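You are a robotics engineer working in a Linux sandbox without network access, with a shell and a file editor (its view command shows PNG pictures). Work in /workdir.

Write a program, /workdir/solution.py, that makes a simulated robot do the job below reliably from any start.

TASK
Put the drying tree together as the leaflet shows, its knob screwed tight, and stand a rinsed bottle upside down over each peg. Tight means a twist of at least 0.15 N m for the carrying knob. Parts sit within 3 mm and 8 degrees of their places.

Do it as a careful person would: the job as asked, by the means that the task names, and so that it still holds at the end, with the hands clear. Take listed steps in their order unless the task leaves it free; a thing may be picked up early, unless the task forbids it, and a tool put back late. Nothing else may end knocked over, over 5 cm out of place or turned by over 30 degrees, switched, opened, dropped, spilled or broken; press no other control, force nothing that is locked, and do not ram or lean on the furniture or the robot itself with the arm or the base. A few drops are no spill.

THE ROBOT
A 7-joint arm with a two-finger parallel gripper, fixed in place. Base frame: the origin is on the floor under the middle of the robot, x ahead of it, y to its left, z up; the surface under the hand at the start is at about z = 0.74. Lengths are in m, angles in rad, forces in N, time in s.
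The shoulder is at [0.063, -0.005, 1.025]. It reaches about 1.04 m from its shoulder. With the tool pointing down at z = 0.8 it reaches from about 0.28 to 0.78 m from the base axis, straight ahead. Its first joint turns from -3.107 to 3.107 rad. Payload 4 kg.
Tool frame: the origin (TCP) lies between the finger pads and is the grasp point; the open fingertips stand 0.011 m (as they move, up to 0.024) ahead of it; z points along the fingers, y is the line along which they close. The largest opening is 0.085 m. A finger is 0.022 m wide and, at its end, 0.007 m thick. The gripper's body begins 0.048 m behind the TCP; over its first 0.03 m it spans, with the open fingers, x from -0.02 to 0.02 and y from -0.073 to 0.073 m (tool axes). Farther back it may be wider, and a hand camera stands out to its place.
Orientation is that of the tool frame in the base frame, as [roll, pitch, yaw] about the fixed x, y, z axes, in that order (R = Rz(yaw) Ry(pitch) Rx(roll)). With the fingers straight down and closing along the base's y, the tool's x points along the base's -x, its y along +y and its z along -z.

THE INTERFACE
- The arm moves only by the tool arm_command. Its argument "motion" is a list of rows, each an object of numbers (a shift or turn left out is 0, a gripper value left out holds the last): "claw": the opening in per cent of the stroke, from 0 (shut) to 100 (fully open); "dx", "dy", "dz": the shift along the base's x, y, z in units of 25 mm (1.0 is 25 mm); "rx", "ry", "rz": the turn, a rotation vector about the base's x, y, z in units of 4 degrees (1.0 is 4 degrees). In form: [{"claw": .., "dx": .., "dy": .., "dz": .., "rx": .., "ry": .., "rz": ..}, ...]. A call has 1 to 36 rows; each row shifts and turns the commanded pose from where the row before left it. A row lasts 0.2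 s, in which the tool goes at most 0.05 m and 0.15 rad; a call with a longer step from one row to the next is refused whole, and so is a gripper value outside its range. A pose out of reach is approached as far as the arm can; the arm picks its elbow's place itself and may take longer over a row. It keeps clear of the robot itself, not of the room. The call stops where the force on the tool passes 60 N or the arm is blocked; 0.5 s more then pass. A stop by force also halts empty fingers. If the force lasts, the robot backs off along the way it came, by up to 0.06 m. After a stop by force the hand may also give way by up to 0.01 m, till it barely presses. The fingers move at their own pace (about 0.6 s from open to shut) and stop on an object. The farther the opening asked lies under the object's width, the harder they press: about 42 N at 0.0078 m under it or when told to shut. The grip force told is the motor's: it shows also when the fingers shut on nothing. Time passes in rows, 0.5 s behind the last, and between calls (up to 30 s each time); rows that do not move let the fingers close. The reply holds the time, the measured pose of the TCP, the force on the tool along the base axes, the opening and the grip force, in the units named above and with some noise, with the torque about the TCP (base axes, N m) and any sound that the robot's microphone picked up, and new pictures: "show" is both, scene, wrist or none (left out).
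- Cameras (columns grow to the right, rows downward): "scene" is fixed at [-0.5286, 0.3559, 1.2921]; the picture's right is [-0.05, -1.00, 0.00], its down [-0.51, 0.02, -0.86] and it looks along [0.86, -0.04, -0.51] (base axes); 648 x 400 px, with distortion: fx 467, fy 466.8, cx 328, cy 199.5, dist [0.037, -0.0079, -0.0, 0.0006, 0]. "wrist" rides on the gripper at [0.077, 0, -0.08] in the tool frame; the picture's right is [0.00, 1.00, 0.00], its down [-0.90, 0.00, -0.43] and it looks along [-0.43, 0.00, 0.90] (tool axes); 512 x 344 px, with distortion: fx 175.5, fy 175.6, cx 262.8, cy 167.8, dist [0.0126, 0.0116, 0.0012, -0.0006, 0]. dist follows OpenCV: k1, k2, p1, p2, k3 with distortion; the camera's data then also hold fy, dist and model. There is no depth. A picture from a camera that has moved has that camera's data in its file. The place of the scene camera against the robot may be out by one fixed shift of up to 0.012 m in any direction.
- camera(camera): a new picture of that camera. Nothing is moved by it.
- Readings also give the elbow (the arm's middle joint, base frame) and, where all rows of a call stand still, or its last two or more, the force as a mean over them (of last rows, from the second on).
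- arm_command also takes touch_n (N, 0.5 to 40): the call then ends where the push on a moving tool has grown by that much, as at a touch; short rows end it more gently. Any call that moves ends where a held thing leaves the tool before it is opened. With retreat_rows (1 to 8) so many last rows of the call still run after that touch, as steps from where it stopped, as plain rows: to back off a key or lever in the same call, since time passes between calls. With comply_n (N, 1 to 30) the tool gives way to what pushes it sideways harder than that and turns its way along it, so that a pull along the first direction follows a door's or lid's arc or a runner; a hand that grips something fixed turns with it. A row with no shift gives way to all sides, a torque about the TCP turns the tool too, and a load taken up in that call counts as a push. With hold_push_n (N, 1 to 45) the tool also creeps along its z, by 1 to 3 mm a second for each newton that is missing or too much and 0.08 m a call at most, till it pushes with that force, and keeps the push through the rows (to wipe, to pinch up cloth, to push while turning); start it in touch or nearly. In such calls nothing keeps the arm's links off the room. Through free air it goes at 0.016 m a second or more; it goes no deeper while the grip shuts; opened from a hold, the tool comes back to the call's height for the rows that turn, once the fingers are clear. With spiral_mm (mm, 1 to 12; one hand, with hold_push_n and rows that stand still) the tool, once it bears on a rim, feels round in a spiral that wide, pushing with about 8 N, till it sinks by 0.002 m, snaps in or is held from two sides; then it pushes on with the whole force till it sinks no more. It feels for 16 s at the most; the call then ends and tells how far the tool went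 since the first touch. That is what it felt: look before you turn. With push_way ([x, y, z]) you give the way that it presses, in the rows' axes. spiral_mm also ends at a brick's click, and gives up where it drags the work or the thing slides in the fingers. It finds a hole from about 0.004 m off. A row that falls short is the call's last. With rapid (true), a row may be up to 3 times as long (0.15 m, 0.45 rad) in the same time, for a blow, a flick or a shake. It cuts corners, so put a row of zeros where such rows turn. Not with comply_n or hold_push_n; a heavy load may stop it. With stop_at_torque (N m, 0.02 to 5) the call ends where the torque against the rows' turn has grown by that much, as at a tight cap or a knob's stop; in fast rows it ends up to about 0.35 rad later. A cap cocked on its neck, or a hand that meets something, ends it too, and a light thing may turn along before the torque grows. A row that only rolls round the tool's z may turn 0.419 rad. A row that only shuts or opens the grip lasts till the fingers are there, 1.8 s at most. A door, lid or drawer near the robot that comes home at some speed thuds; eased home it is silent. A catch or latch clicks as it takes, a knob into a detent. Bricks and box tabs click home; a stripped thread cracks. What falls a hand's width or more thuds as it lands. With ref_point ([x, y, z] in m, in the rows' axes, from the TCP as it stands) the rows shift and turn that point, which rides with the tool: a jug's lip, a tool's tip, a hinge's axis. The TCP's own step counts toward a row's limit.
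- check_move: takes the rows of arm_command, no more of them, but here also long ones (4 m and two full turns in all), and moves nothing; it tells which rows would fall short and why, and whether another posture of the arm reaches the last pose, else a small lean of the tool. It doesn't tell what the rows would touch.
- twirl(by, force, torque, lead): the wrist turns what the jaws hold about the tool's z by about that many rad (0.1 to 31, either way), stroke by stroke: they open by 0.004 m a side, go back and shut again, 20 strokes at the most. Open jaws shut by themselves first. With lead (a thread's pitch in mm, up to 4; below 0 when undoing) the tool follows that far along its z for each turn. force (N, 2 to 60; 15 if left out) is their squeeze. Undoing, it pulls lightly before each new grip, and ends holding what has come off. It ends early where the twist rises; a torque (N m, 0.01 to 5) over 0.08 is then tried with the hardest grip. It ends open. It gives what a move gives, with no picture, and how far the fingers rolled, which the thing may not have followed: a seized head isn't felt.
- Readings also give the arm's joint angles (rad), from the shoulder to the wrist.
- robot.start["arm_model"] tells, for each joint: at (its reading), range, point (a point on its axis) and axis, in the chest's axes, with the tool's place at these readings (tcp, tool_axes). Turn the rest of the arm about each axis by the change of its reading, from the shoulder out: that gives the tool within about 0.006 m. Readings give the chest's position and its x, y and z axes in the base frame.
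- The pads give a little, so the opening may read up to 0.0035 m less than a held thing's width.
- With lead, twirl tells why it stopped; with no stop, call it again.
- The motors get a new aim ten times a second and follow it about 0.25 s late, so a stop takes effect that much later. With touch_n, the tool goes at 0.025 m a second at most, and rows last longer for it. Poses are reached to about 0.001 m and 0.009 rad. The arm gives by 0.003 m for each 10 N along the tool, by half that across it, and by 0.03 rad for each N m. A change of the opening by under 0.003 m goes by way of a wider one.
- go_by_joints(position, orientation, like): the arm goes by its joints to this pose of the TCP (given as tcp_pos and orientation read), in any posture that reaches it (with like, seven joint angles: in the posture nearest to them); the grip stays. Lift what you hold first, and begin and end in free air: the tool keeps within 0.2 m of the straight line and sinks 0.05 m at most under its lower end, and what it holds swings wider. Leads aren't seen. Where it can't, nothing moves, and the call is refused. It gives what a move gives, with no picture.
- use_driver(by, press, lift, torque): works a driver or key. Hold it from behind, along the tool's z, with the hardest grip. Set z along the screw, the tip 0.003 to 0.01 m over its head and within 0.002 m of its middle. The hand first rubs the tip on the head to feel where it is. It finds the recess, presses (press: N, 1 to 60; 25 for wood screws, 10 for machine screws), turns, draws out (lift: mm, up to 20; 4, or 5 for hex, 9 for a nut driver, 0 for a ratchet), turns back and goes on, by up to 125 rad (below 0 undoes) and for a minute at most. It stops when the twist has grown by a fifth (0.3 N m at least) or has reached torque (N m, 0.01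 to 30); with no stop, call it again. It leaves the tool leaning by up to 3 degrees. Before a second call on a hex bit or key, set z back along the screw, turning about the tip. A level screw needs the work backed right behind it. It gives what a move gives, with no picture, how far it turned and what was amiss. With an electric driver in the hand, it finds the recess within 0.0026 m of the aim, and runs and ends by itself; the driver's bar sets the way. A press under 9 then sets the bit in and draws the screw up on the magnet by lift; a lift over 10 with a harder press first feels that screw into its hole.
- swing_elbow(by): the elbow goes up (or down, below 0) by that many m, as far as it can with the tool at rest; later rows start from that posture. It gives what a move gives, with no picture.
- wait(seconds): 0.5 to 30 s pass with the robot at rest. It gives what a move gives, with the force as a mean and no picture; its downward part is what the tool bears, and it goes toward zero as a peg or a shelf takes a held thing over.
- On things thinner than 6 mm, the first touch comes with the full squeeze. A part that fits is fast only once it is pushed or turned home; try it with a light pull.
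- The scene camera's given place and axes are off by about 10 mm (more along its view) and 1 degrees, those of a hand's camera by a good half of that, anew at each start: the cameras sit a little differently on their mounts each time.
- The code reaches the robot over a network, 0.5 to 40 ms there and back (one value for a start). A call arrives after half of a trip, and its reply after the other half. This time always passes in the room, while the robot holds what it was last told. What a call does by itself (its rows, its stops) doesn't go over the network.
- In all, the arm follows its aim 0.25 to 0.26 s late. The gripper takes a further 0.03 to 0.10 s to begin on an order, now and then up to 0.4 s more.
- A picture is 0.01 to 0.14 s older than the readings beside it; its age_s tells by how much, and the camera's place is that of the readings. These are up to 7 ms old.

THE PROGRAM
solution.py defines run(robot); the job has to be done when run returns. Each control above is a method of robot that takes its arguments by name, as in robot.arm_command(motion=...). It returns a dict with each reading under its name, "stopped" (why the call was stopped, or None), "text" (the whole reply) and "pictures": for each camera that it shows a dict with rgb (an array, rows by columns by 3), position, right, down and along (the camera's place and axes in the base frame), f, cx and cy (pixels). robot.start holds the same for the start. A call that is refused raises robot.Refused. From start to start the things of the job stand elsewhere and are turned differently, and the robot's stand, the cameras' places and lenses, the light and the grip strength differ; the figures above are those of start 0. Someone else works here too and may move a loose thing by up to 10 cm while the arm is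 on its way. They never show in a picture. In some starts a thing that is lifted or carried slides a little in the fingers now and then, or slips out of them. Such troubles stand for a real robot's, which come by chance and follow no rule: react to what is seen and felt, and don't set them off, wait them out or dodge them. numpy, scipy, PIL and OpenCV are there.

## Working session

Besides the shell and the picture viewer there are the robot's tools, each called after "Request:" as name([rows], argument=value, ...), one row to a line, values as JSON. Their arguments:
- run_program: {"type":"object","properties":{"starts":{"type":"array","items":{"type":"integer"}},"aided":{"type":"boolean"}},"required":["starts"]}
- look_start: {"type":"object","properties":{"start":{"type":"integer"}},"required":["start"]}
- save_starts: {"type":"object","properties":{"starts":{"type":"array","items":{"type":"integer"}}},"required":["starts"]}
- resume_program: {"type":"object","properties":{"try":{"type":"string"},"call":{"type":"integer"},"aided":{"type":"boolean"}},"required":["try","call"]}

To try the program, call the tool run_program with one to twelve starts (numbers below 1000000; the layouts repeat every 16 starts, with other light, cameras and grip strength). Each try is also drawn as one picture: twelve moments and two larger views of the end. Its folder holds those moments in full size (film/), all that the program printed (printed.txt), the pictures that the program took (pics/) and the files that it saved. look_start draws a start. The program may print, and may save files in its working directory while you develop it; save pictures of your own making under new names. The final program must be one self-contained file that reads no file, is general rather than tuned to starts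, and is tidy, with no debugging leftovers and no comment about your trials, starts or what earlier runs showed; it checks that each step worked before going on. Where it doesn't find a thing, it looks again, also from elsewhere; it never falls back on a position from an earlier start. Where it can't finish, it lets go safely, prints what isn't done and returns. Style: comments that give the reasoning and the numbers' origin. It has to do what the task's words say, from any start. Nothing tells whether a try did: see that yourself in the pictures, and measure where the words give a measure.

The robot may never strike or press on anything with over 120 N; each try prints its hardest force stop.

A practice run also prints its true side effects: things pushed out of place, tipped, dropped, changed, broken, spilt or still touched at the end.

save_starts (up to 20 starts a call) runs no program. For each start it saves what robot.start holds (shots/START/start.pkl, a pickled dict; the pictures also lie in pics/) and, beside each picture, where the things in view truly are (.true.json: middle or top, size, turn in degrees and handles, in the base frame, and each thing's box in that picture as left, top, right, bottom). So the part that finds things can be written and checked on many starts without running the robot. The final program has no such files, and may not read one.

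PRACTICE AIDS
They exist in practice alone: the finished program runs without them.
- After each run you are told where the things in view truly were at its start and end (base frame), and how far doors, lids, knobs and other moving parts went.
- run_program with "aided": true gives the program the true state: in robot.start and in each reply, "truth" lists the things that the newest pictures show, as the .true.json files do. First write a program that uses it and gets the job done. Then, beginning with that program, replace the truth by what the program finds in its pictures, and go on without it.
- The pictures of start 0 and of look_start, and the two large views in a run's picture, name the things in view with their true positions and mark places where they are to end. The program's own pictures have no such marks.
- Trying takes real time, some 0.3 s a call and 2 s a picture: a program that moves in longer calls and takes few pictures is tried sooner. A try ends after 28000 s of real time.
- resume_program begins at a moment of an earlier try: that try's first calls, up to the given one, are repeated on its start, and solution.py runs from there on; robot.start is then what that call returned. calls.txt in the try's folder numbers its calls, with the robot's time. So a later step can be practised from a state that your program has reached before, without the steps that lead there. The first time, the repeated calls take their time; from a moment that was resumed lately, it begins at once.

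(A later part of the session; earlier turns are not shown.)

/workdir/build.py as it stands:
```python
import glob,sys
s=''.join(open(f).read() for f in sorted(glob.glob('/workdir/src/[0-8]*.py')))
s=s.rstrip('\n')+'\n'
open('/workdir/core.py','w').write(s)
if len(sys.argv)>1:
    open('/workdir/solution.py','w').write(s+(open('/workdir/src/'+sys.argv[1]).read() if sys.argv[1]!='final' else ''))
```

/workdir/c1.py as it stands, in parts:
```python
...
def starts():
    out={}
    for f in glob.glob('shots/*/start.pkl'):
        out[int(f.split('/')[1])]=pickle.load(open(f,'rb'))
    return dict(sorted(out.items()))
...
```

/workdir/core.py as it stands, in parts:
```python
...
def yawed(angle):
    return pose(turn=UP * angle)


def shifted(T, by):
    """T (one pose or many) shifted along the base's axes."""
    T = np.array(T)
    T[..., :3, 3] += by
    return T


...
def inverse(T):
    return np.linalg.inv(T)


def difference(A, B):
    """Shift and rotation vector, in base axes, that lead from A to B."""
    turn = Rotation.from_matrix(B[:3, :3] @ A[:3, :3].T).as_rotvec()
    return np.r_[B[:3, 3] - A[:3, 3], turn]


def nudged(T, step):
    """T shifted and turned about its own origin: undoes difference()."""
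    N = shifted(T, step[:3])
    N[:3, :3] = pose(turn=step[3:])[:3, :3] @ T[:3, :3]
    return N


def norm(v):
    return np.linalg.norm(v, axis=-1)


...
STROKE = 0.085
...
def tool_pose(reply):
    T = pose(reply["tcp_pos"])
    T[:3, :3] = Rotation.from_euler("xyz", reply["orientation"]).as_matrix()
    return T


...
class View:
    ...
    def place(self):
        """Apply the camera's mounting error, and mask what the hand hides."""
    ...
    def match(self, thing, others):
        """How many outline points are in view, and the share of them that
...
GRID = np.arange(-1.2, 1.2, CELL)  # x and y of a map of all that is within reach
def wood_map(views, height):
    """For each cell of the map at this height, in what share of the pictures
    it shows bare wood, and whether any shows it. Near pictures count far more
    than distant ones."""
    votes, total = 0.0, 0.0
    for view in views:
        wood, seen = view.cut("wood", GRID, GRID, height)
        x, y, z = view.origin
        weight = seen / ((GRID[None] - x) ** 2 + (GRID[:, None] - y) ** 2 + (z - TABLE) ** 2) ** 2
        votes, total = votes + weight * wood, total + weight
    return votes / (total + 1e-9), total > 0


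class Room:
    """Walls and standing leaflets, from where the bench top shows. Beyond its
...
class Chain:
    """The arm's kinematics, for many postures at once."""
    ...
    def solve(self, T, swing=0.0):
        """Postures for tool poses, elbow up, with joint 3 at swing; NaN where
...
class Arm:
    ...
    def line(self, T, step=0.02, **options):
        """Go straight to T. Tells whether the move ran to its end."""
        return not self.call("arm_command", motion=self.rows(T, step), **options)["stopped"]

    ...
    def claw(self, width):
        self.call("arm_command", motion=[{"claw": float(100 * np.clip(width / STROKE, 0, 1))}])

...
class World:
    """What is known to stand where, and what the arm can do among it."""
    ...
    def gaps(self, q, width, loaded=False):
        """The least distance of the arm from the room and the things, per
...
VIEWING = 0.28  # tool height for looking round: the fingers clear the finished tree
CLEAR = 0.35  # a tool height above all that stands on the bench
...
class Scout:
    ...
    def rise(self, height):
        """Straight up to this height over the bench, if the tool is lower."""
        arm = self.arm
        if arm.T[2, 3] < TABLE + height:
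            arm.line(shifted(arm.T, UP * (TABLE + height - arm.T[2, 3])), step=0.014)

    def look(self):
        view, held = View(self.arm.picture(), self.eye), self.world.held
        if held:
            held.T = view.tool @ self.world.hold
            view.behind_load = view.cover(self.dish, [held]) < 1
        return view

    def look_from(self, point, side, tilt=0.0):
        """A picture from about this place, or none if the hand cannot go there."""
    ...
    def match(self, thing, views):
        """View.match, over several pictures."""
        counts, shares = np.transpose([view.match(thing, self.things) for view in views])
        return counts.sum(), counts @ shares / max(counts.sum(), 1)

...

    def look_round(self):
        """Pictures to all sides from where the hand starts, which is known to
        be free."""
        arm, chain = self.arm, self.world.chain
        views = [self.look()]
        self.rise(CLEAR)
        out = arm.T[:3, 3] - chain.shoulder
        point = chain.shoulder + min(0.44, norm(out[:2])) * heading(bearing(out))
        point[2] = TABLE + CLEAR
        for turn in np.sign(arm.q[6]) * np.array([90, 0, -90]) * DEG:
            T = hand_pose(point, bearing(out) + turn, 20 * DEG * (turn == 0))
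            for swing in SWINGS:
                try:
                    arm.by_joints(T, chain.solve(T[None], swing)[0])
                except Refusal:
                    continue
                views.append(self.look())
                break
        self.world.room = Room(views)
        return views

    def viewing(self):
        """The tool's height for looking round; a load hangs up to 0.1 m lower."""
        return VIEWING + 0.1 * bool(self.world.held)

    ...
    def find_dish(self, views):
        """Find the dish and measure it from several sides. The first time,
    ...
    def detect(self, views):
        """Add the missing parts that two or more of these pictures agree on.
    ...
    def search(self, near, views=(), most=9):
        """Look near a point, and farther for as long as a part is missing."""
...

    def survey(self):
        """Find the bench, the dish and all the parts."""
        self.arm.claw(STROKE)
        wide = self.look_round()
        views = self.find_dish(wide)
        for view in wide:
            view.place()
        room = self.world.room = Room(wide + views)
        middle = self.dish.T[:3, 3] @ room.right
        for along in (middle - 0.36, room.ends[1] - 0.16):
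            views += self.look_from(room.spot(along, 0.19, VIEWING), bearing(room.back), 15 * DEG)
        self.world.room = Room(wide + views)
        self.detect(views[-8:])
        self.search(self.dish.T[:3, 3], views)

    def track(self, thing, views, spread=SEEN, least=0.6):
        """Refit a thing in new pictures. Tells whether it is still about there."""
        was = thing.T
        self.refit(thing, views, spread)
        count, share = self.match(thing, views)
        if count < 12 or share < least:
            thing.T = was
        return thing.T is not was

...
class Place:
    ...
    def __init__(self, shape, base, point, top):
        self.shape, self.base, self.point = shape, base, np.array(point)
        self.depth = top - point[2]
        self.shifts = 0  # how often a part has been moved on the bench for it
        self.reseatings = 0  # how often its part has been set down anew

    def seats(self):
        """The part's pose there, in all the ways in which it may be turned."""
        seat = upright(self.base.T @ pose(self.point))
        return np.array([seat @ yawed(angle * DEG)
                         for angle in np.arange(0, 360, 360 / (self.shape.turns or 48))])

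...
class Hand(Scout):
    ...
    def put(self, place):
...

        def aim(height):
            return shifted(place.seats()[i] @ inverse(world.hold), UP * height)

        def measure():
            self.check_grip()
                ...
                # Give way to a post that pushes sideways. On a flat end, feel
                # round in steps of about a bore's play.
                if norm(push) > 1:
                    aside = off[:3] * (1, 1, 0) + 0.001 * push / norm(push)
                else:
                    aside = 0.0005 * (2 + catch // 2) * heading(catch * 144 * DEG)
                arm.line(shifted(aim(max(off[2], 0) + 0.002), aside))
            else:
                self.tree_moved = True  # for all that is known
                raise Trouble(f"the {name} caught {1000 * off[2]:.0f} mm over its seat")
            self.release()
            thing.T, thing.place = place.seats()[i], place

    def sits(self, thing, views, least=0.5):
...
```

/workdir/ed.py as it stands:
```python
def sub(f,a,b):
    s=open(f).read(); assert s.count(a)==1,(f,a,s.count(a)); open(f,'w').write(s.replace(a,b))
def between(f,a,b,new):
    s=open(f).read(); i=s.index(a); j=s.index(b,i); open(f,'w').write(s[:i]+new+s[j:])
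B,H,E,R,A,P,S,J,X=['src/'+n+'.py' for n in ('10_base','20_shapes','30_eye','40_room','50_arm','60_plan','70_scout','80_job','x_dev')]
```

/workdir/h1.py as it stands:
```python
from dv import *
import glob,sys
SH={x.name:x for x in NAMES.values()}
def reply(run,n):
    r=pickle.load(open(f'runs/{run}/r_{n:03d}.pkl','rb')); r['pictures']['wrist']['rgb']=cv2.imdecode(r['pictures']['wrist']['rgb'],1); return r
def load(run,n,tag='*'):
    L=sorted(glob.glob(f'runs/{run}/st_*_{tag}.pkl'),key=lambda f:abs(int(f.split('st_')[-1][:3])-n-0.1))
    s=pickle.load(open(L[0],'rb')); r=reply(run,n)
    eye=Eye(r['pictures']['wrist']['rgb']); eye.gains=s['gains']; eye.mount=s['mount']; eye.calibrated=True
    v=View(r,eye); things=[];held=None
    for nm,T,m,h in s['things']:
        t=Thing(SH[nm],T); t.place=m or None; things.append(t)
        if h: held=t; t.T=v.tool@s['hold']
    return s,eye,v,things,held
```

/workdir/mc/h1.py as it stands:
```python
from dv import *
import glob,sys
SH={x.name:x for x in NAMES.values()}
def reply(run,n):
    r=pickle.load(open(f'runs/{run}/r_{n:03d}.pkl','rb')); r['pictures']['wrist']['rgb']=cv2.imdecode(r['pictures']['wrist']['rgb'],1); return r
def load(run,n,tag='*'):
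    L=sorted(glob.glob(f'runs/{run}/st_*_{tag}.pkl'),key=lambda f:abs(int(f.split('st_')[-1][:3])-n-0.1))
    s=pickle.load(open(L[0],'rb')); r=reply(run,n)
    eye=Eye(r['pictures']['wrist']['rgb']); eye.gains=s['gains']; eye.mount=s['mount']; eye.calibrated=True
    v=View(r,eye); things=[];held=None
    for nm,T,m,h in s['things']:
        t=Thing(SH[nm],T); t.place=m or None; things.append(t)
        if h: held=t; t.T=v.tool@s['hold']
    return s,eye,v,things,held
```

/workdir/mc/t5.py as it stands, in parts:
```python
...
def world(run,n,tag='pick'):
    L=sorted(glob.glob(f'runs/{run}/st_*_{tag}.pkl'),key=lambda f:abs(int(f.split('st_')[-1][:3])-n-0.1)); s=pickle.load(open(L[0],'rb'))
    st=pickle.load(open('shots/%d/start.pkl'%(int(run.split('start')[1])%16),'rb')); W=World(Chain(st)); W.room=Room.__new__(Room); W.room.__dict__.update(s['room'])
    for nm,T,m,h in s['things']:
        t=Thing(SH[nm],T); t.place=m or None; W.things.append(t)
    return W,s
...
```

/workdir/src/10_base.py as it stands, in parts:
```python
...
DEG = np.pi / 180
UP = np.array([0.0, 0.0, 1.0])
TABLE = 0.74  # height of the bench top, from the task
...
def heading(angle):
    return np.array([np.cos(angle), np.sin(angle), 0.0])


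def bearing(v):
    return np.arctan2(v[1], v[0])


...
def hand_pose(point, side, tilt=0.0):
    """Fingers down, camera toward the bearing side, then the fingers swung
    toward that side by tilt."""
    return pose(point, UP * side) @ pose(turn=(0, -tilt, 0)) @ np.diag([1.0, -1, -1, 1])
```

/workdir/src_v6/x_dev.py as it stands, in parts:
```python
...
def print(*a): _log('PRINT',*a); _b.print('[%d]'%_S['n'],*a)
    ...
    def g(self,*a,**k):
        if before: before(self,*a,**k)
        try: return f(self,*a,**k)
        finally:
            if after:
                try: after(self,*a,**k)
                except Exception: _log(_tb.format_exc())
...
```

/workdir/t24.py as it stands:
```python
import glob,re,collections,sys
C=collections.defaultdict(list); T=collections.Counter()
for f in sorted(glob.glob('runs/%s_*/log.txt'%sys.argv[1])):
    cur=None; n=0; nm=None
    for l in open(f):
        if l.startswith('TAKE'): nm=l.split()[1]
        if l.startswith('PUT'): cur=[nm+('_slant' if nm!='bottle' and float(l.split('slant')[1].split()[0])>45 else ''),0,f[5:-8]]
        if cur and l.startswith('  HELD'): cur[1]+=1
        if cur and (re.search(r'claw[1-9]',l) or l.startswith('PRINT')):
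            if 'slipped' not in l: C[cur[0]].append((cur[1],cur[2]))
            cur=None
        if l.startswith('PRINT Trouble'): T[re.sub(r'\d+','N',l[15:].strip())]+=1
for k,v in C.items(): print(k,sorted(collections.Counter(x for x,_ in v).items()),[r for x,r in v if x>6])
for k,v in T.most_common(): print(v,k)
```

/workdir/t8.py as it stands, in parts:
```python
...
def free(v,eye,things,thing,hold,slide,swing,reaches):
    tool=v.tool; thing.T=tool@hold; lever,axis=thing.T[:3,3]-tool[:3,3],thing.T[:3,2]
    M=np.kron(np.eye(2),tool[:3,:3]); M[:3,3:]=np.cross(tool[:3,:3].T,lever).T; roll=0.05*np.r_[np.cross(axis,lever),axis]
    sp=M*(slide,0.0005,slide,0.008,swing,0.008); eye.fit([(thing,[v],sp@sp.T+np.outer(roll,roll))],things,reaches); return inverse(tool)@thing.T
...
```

```bash
cd /workdir; cat t19.py | head -30; python3 t19.py 028 2>&1 | tail -16; for r in 500062 500151; do echo == $r; grep -n "^TAKE\|^FINISH\|PRINT\|^SET\|REFUSED" runs/028_start$r/log.txt | cut -c1-110; done; python3 t24.py '028_*' | tail -20
```

```text
# true offsets of the finished tree
from h1 import *
allv=[]
for run in sorted(glob.glob('runs/%s_*'%sys.argv[1])):
    L=sorted(glob.glob(run+'/r_*.pkl'))[-4:]; tr={}
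    for f in L:
        for u in pickle.load(open(f,'rb')).get('truth',[]): tr[(u['name'],tuple(np.round(u['centre'],2)))]=u
    tr=list(tr.values()); g=lambda n:[u for u in tr if u['name']==n]
    d=g('drip dish')[0]; c=np.array(d['centre']); out=[]
    for n in ('large peg star','spacer sleeve','small peg star','carrying knob'):
        u=g(n)[0]; out.append('%.1f/%.0f'%(norm((u['centre']-c)[:2])*1e3,wrapped(u['yaw']-d['yaw'],90)))
    out.append('|')
    for u in g('rinsed bottle'):
        b=np.array(u['centre']); sh,st=(LARGE_STAR,g('large peg star')[0]) if b[2]<.87 else (SMALL_STAR,g('small peg star')[0])
        e=min(norm((apply(pose(st['centre'],UP*st['yaw']*DEG),np.array(sh.grips))-b)[:,:2]))*1e3
        out.append('%.1f'%e); allv.append(e)
    print(run[5:],*out)
print(np.sort(allv)[-15:],np.median(allv)); print(u)
028_start4035 0.0/-1 1.0/-1 1.0/0 0.0/7 | 2.8 1.0 1.0 0.8 0.6 0.8 1.4 0.0
028_start500008 386.8/0 183.2/35 266.6/25 155.1/-3 | 140.0 140.6 150.1 181.0 489.9 547.9 605.1 663.1
028_start500050 1.0/1 1.4/1 1.0/0 0.0/25 | 2.3 0.9 0.9 1.0 0.9 1.0 1.8 1.7
028_start500062 1.0/0 0.0/-3 1.0/0 0.0/-8 | 1.5 1.1 1.0 0.1 1.3 0.2 0.2 0.8
028_start500083 0.0/-2 0.0/-1 0.0/-1 0.0/14 | 0.5 2.5 2.1 1.3 2.4 1.1 0.2 1.1
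028_start500093 1.0/-1 1.0/1 1.4/0 0.0/9 | 1.3 1.1 1.0 0.0 1.4 1.4 0.3 1.9
028_start500098 0.0/3 0.0/4 1.0/2 0.0/24 | 0.5 1.5 1.2 1.4 1.3 1.5 1.1 0.6
028_start500140 0.0/3 0.0/1 0.0/2 0.0/10 | 0.5 1.5 1.0 1.3 0.2 1.3 2.5 0.5
028_start500148 1.0/1 0.0/2 1.0/1 0.0/29 | 0.5 1.5 0.8 1.6 1.6 0.8 1.1 1.8
028_start500151 0.0/3 1.0/1 0.0/2 0.0/-32 | 1.7 0.5 1.2 0.2 2.1 0.2 1.7 1.9
028_start500159 0.0/0 1.0/-1 1.0/-1 0.0/40 | 2.1 2.1 1.3 2.2 1.2 1.1 1.4 1.6
028_start8071 1.0/0 0.0/-3 0.0/1 0.0/-27 | 1.4 1.0 0.7 1.6 0.6 0.6 1.0 2.8
[  2.18   2.28   2.39   2.49   2.5    2.83   2.83 139.98 140.65 150.13 180.96 489.94 547.9  605.06 663.13] 1.2365939879499361
{'name': 'rinsed bottle', 'centre': [0.45, 0.448, 0.825], 'size': [0.04, 0.04, 0.11], 'yaw': -142.0, 'tilt': 180, 'foot_top_z': [0.77, 0.88]}
== 500062
30:TAKE large peg star [212.9 833.1 771. ] lean 0 real 212s
66:TAKE spacer sleeve [642.2 255.  775. ] lean 0 real 278s
106:TAKE small peg star [456.9 689.9 771. ] lean 0 real 318s
142:TAKE carrying knob [580.2 334.  774.3] lean 0 real 368s
197:TAKE bottle [ 53.9 672.4 762.9] lean 90 real 523s
234:TAKE bottle [ 17.6 720.4 763.3] lean 90 real 559s
273:TAKE bottle [ 91.2 625.5 762.7] lean 90 real 613s
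312:TAKE bottle [128.9 578.6 763. ] lean 90 real 669s
350:FINISH
364:TAKE bottle [549.7 175.3 763.2] lean 90 real 751s
402:TAKE bottle [587.7 129.1 763.7] lean 90 real 804s
440:TAKE bottle [511.6 221.6 763.7] lean 90 real 848s
479:TAKE bottle [472.9 267.1 763.4] lean 90 real 898s
530:FINISH
549:TAKE bottle [314.3 466.3 923.9] lean 0 real 981s
561:FINISH
601:TAKE bottle [312.3 404.5 923.9] lean 0 real 1039s
613:FINISH
654:TAKE bottle [375.8 408.9 924.1] lean 0 real 1092s
665:FINISH
709:PRINT The tree and its bottles are up.
== 500151
30:TAKE large peg star [282.3 715.8 771. ] lean 0 real 218s
67:TAKE spacer sleeve [725.5 -31.9 775. ] lean 0 real 285s
101:TAKE small peg star [477.1 589.8 771. ] lean 0 real 325s
136:TAKE carrying knob [699.7 189.3 774.3] lean 0 real 374s
191:TAKE bottle [108.5 611.1 763.1] lean 90 real 533s
228:TAKE bottle [643.3  54.8 762.9] lean 90 real 585s
268:TAKE bottle [149.8 567.3 763.1] lean 90 real 647s
307:TAKE bottle [603.4  99.1 764. ] lean 90 real 693s
345:FINISH
359:TAKE bottle [191.7 524.6 762.5] lean 90 real 768s
396:TAKE bottle [562.4 143.  764.1] lean 90 real 820s
435:TAKE bottle [233.1 480.8 762.7] lean 90 real 866s
474:TAKE bottle [521.5 186.9 763.5] lean 90 real 918s
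514:FINISH
534:TAKE bottle [481.8 390.9 923.7] lean 0 real 988s
546:FINISH
601:PRINT The tree and its bottles are up.
```

```bash
cd /workdir; python3 - <<'E'
from ed import *
between(S,'    def look_round(self):','    def viewing(self):','''    def look_round(self):
        """Pictures to all sides from where the hand starts, which is known to
        be free. It draws in, since the camera stands 0.11 m out from it."""
        arm, shoulder = self.arm, self.world.chain.shoulder
        views = [self.look()]
        self.rise(CLEAR)
        out = bearing(arm.T[:3, 3] - shoulder)
        point = (shoulder + 0.42 * heading(out)) * (1, 1, 0) + UP * (TABLE + CLEAR)
        for turn in np.sign(arm.q[6]) * np.array([90, 0, -90]) * DEG:
            arm.line(hand_pose(point, out + turn, 20 * DEG * (turn == 0)))
            views.append(self.look())
        return views

    def look_along(self, views, from_end, height):
        """Add a picture from so far from the bench's right end, and map the
        room anew: what has not been seen counts as blocked."""
        room = self.world.room = Room(views)
        spot = room.spot(room.ends[1] - from_end, 0.16, height)
        views += self.look_from(spot, bearing(room.back), 15 * DEG)
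        self.world.room = Room(views)

''')
between(S,'    def survey(self):','    def track(self','''    def survey(self):
        """Find the bench, the dish and all the parts."""
        self.arm.claw(STROKE)
        views = self.look_round()
        for from_end in (0.55, 0.25):
            self.look_along(views, from_end, CLEAR)
        rough = len(views)
        views += self.find_dish(views)
        for view in views:
            view.place()
        for from_end in (0.8, 0.16):
            self.look_along(views, from_end, VIEWING)
        self.detect(views[-8:])
        self.search(self.dish.T[:3, 3], views[rough:])

''')
sub(R,'''    votes, total = 0.0, 0.0
''','''    votes = total = np.zeros((len(GRID), len(GRID)))
''')
E
python3 - <<'E'
import pickle,glob,numpy as np
# the dish's distance from the right end, per layout
rooms=pickle.load(open('/workdir/rooms.pkl','rb'))
import json
for l in range(16):
    tr=json.load(open(f'/workdir/shots/{l}/pics/000_scene.true.json')); tr=tr['things'] if isinstance(tr,dict) else tr
    r=rooms[l]; f=lambda n:[(round(r['ends'][1]-np.dot(t['centre'],r['right']),2),round(np.dot(t['centre'],r['back'])-r['front'],2)) for t in tr if t['name']==n]
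    print(l,*[(n.split()[0],*[(float(a),float(b)) for a,b in f(n)]) for n in ('drip dish','large peg star','small peg star','drying tree leaflet')],max([float(a) for a,b in f('rinsed bottle')]))
E
sed -n '/def hand_pose/,/^$/p' src/10_base.py
```

```text
0 ('drip', (0.52, 0.17)) ('large', (0.8, 0.29)) ('small', (0.55, 0.37)) ('drying', (0.23, 0.38)) 0.94
1 ('drip', (0.52, 0.15)) ('large', (0.92, 0.32)) ('small', (0.74, 0.35)) ('drying',) 0.95
2 ('drip', (0.52, 0.14)) ('large', (0.9, 0.32)) ('small', (0.68, 0.36)) ('drying', (0.24, 0.38)) 0.91
3 ('drip', (0.52, 0.14)) ('large', (0.86, 0.38)) ('small', (0.65, 0.39)) ('drying', (0.24, 0.37)) 0.88
4 ('drip', (0.53, 0.15)) ('large', (0.89, 0.37)) ('small', (0.65, 0.39)) ('drying',) 0.92
5 ('drip', (0.52, 0.16)) ('large', (0.91, 0.33)) ('small', (0.73, 0.39)) ('drying',) 0.94
6 ('drip', (0.52, 0.17)) ('large', (0.78, 0.35)) ('small', (0.57, 0.38)) ('drying', (0.23, 0.38)) 0.89
7 ('drip', (0.53, 0.17)) ('large', (0.9, 0.3)) ('small', (0.67, 0.35)) ('drying',) 0.95
8 ('drip', (0.55, 0.14)) ('large', (0.9, 0.31)) ('small', (0.72, 0.34)) ('drying', (0.24, 0.38)) 0.91
9 ('drip', (0.52, 0.15)) ('large', (0.85, 0.34)) ('small', (0.64, 0.37)) ('drying', (0.23, 0.38)) 0.92
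10 ('drip', (0.51, 0.15)) ('large', (0.9, 0.34)) ('small', (0.71, 0.35)) ('drying',) 0.95
11 ('drip', (0.54, 0.15)) ('large', (0.9, 0.36)) ('small', (0.66, 0.37)) ('drying',) 0.95
12 ('drip', (0.52, 0.17)) ('large', (0.88, 0.35)) ('small', (0.71, 0.39)) ('drying',) 0.89
13 ('drip', (0.51, 0.14)) ('large', (0.83, 0.33)) ('small', (0.58, 0.35)) ('drying',) 0.92
14 ('drip', (0.5, 0.14)) ('large', (0.88, 0.33)) ('small', (0.6, 0.4)) ('drying',) 0.94
15 ('drip', (0.51, 0.14)) ('large', (0.9, 0.36)) ('small', (0.71, 0.36)) ('drying', (0.24, 0.38)) 0.89
def hand_pose(point, side, tilt=0.0):
    """Fingers down, camera toward the bearing side, then the fingers swung
    toward that side by tilt."""
    return pose(point, UP * side) @ pose(turn=(0, -tilt, 0)) @ np.diag([1.0, -1, -1, 1])
```

```bash
cd /workdir; python3 - <<'E'
from ed import *
sub(S,'''        rough = len(views)
''','')
sub(S,'views[rough:]','views')
sub(S,'for from_end in (0.8, 0.16):','for from_end in (0.88, 0.16):')
sub(S,'room.ends[1] - from_end, 0.16, height','room.ends[1] - from_end, 0.19, height')
E
python3 build.py; cat > c5.py <<'E'
from c1 import *
S=starts(); rooms=pickle.load(open('rooms.pkl','rb')); out=[]
for n,s in S.items():
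    room=Room.__new__(Room); room.__dict__=dict(rooms[n%16]); room.rods=room.rods[3:]; room.planes=room.planes[:3]
    w=World(Chain(s)); w.room=room; ch=w.chain; T=tool_pose(s); q=np.array(s['joint angles'])
    g0=w.gaps(q[None],0.085,True)[0]
    T=shifted(T,UP*max(0,TABLE+CLEAR-T[2,3])); o=bearing(T[:3,3]-ch.shoulder)
    point=(ch.shoulder+0.42*heading(o))*(1,1,0)+UP*(TABLE+CLEAR); g=[];q7=[]
    for turn in np.sign(q[6])*np.array([90,0,-90])*DEG:
        G=hand_pose(point,o+turn,20*DEG*(turn==0)); d=difference(T,G)
        Q=ch.solve(np.array([nudged(T,d*k) for k in np.linspace(0,1,12)]),np.clip(q[2],-1.3,1.3))
        g.append(np.nanmin(w.gaps(np.nan_to_num(Q),0.085,True)) if not np.isnan(Q).any() else np.nan); T=G; q7.append(norm(d[3:])/DEG)
    out.append((n,g0,*g,*q7,q[2],q[6]))
R=np.array(out); np.set_printoptions(precision=3)
print(np.nanpercentile(R[:,1:],[0,1,5,50,100],axis=0)); print(np.isnan(R).sum(0))
print(R[np.argsort(np.nanmin(R[:,2:5],1))[:6]]); print(R[np.argsort(-abs(R[:,8]))[:10]][:,[0,8,9]].tolist())
E
python3 c5.py
```

```text
[[ 0.056  0.056  0.075  0.051  0.238 91.728 91.728 -1.705 -2.864]
 [ 0.085  0.103  0.11   0.084  0.345 91.728 91.728 -1.407 -2.71 ]
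 [ 0.13   0.134  0.151  0.137  3.836 91.728 91.728 -1.123 -2.354]
 [ 0.246  0.262  0.261  0.26  44.462 91.728 91.728 -0.037  2.147]
 [ 0.275  0.274  0.274  0.274 93.38  91.728 91.728  1.583  2.705]]
[0 0 0 0 0 0 0 0 0 0]
[[500022.         0.094      0.085      0.075      0.051     81.166     91.728     91.728     -1.119      2.58 ]
 [500080.         0.056      0.056      0.09       0.069     87.193     91.728     91.728     -0.922      2.688]
 [500006.         0.13       0.126      0.116      0.09      74.389     91.728     91.728     -1.299      2.409]
 [500010.         0.109      0.109      0.136      0.112     79.04      91.728     91.728     -0.965      2.532]
 [500088.         0.161      0.15       0.14       0.115     79.119     91.728     91.728     -1.054      2.609]
 [500061.         0.133      0.128      0.117      0.135     38.144     91.728     91.728      0.016     -2.211]]
[[500105.0, -1.705, 2.272], [500036.0, 1.583, -2.503], [500063.0, 1.538, -2.285], [500087.0, 1.534, 2.33], [500129.0, 1.499, 2.41], [500124.0, -1.443, 2.449], [500055.0, 1.44, 2.361], [500013.0, 1.414, -2.32], [500101.0, 1.414, 2.293], [500109.0, 1.412, 2.327]]
```

```bash
cd /workdir; cat > c6.py <<'E'
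import glob,re,numpy as np,sys
rows=[]
for f in sorted(sum([glob.glob('runs/%s_*/log.txt'%p) for p in sys.argv[1:]],[])):
    L=open(f).read().split('\n'); cur=None; seen=set()
    for k,l in enumerate(L):
        m=re.match(r'  HELD (large|spacer|small) +\[(.*?)\] lean (\S+) yaw (\S+)',l)
        if m and m[1] not in seen:
            # first measurement over the post, and the dish error from the following TREE line
            t=re.match(r'  TREE drip d \[(.*?)\] lean \S+ yaw (\S+)',L[k+1])
            if t:
                seen.add(m[1]); 
                n=0
                for l2 in L[k:]:
                    if l2.startswith(('TAKE','TIGHT','PUT')): break
                    n+=l2.startswith('  HELD')
                rows.append((f[5:-8],m[1],float(m[4]),float(t[2]),n))
for kind in ('large','spacer','small'):
    R=[r for r in rows if r[1]==kind]; a=np.array([r[2:] for r in R]); e=a[:,0]-a[:,1]
    print(kind,len(R),'held sd %.1f dish sd %.1f diff sd %.1f'%(a[:,0].std(),a[:,1].std(),e.std()),'worst',[(R[i][0],round(e[i],1),R[i][4]) for i in np.argsort(-abs(e))[:5]],'most',[(R[i][0],round(e[i],1),R[i][4]) for i in np.argsort(-a[:,2])[:4]])
E
python3 c6.py 013 014 015 028 | sed 's/np.float64//g'; grep -n -A28 "^TAKE spacer" runs/028_start8071/log.txt | cut -c1-200
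```

```text
large 35 held sd 0.3 dish sd 1.7 diff sd 1.7 worst [('014_start5', (-8.1), 1), ('028_start500098', (-2.7), 3), ('028_start500140', (-2.6), 3), ('015_start13', (2.4), 3), ('028_start500151', (-1.9), 3)] most [('028_start4035', (0.0), 4), ('014_start0', (0.0), 3), ('014_start10', (-1.2), 3), ('014_start1', (0.3), 3)]
spacer 34 held sd 1.6 dish sd 1.2 diff sd 1.9 worst [('014_start10', (5.3), 5), ('028_start500062', (4.6), 4), ('014_start1', (-4.6), 1), ('028_start500098', (-3.6), 3), ('028_start8071', (2.8), 5)] most [('014_start10', (5.3), 5), ('015_start1', (0.4), 5), ('028_start500148', (-2.0), 5), ('028_start8071', (2.8), 5)]
small 34 held sd 0.3 dish sd 1.1 diff sd 1.1 worst [('028_start500098', (-3.3), 3), ('015_start13', (2.7), 3), ('028_start500140', (-2.5), 3), ('028_start500151', (-2.2), 3), ('014_start5', (1.5), 3)] most [('014_start0', (-0.7), 3), ('014_start1', (0.3), 3), ('014_start10', (-1.1), 3), ('014_start11', (0.5), 3)]
66:TAKE spacer sleeve [725.9 -32.8 775. ] lean 0 real 263s
67-  51 131s arm_c claw47   d [0. 0. 0.] z235.0 F [-0.1, 0.01, 0.23] w40.0 
68-  52 134s go_by    d [ 272.9 -306.6  -84.1] q [0.02, 0.96, -0.01, 0.83, 0.18, 1.32, 1.76] z150.9 F [-0.4, -0.4, -0.6] w40.0 
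69-  53 135s arm_c  pic  d [-0.2  0.5  0.3] z151.2 F [0.15, 0.36, 0.15] w40.0 
70-  TRACK spacer [-0.   0.4  0.1] lean 0.1/0 yaw 11.0 67/0.91
71-  SETTLE spacer [-0.   0.3  0. ] lean 0.0/0 yaw 11.0 67/0.90
72-  55 136s arm_c    d [ 0.1  2.  -1.4] res [ 0.2  0.6 -1.3 -0.2  0.  -0.2] z149.8 F [-0.7, 0.3, -0.1] w40.0 
73-  56 140s arm_c   touch d [ -0.1   0.8 -78.4] res [ 0.1  1.4  0.3 -0.1  0.1 -0.2] z71.4 F [-0.3, -0.2, -0.7] w40.0 
74-  57 141s arm_c claw0   d [0.  0.  0.2] z71.6 F [0.26, -0.05, 0.07] w27.8 
75-  58 141s arm_c  pic  d [0. 0. 0.] z71.6 F [0.52, -0.1, 0.22] w27.8 
76-  59 143s arm_c    d [-0.5 -1.7 77.7] res [-0.5 -1.7 -0.5  0.1  0.  -0. ] z149.3 F [-0.7, 0.0, -1.7] w27.8 
77-  SEEMING [-0.1  0.2  0.5  0.2  0.5  1.5] 0.70
78-PUT at [ 0.  0. 52.] slant 10 camz -0.18
79-  60 147s go_by    d [-275.7  391.7  119.4] q [0.84, 0.52, 0.0, 1.3, 0.17, 1.28, 1.84] z268.7 F [-0.7, 0.5, -0.4] w27.8 
80-  61 147s arm_c  pic  d [ 0.   0.  -0.1] z268.6 F [0.06, -0.1, -0.39] w27.8 
81-  HELD spacer [ 0.4 -0.1 -0.1] lean 0.3/0 yaw 3.3 75/0.93 cl 0.85/0.70 change [-0.2 -0.2  0.1  0.3  0.1  1.8] 
82-  TREE drip d [-0.4 -0.8 -0. ] lean 0.0/0 yaw 0.5 188/1.00 large  [-0.1 -1.  -0.5] lean 0.5/0 yaw 0.4 257/1.00
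83-  62 149s arm_c   touch d [ -0.3  -0.6 -24.9] res [-0.3 -0.7  0.1  0.3 -0.1  0.3] z243.7 F [0.6, -0.4, -0.1] w27.8 
84-  63 150s arm_c  pic  d [0.  0.2 0.4] z244.1 F [-0.42, 0.07, -0.4] w27.8 
85-  HELD spacer [ 0.3 -0.1 -0.6] lean 0.3/0 yaw 3.8 75/0.93 cl 0.86/0.70 change [ 0.2 -0.1  0.  -0.   0.1 -0.1] 
86-  TREE drip d [-0.4 -0.6 -0.1] lean 0.0/0 yaw 0.5 202/1.00 large  [-0.1 -0.8 -0.6] lean 0.6/0 yaw 0.4 257/0.98
87-  64 152s arm_c   touch d [  0.    1.3 -16.5] res [-0.3  0.6 -0.  -0.2  0.1  0.2] z227.6 F [0.0, -0.2, -0.7] w27.8 
88-  65 153s arm_c   touch d [ 1.  -1.2 -6.3] res [ 0.7 -0.6  0.7 -0.2  0.1 -0.3] z221.3 F [-0.2, 0.1, 0.0] w27.8 
89-  66 155s arm_c   touch d [-0.1  0.5 -7.7] res [ 0.6 -0.1  6.   0.  -0.   0.2] z213.6 F [-0.2, -0.5, 0.9] w27.8 stopped in row 3: the force on the tool changed by as much as was asked; the commande
90-  67 156s arm_c claw0   d [-0.6  0.2 -1.2] z212.4 F [-0.66, 0.03, 1.07] w27.8 
91-  68 157s arm_c  pic  d [ 0.3  0.  -1.7] z210.7 F [-1.21, -0.04, -0.53] w27.8 
92-  HELD spacer [-0.4 -0.5  0.2] lean 0.4/0 yaw 3.6 63/0.95 cl 0.90/0.70 change [ 0.2  0.  -0.3 -0.   0.2  0.1] 
93-  TREE drip d [-0.2 -0.8 -0.1] lean 0.0/0 yaw 0.5 222/1.00 large  [-0.1 -1.  -0.7] lean 0.6/0 yaw 0.4 291/1.00
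94-  69 158s arm_c    d [ 1.6 -0.5  5. ] res [ 0.7 -0.3  3.   0.2 -0.5 -0.2] z215.7 F [-1.9, 0.8, 2.9] w27.8 
```

```bash
cd /workdir; python3 - <<'E'
from ed import *
sub(J,'''        self.reseatings = 0  #''','''        self.catches = 0  # how often its part has not gone down
        self.reseatings = 0  #''')
sub(J,'''
        def aim(height):
            return shifted(place.seats()[i] @ inverse(world.hold), UP * height)
''','''        # A square bore has 6 degrees of play either way, and the turns of bore
        # and post are each known to some 2. After a catch, try to either side.
        twist = yawed((0, 4, -4)[place.catches % 3] * DEG * bool(thing.shape.turns))

        def aim(height):
            return shifted(place.seats()[i] @ twist @ inverse(world.hold), UP * height)
''')
sub(J,'''                self.tree_moved = True  # for all that is known
''','''                place.catches += 1
                self.tree_moved = True  # for all that is known
''')
sub(J,'''            thing.T, thing.place = place.seats()[i], place
''','''            thing.T, thing.place = place.seats()[i] @ twist, place
''')
E
python3 build.py x_dev.py; python3 - <<'E'
import numpy as np
R=np.load('/workdir/startposes.npy'); o=np.argsort(R[:,11])[:5]; print([(int(R[i,0]),int(R[i,0])%16,R[i,10:17].round(2).tolist()) for i in o])
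E
```

```text
[(2, 2, [2.2, -0.77, 1.38, 1.57, 0.76, 1.7, 2.37]), (500055, 7, [2.19, -0.77, 1.44, 1.67, 0.76, 1.59, 2.36]), (500101, 5, [2.27, -0.76, 1.41, 1.62, 0.75, 1.64, 2.29]), (500129, 1, [2.17, -0.76, 1.5, 1.69, 0.75, 1.53, 2.41]), (500109, 13, [2.27, -0.74, 1.41, 1.57, 0.74, 1.68, 2.33])]
```

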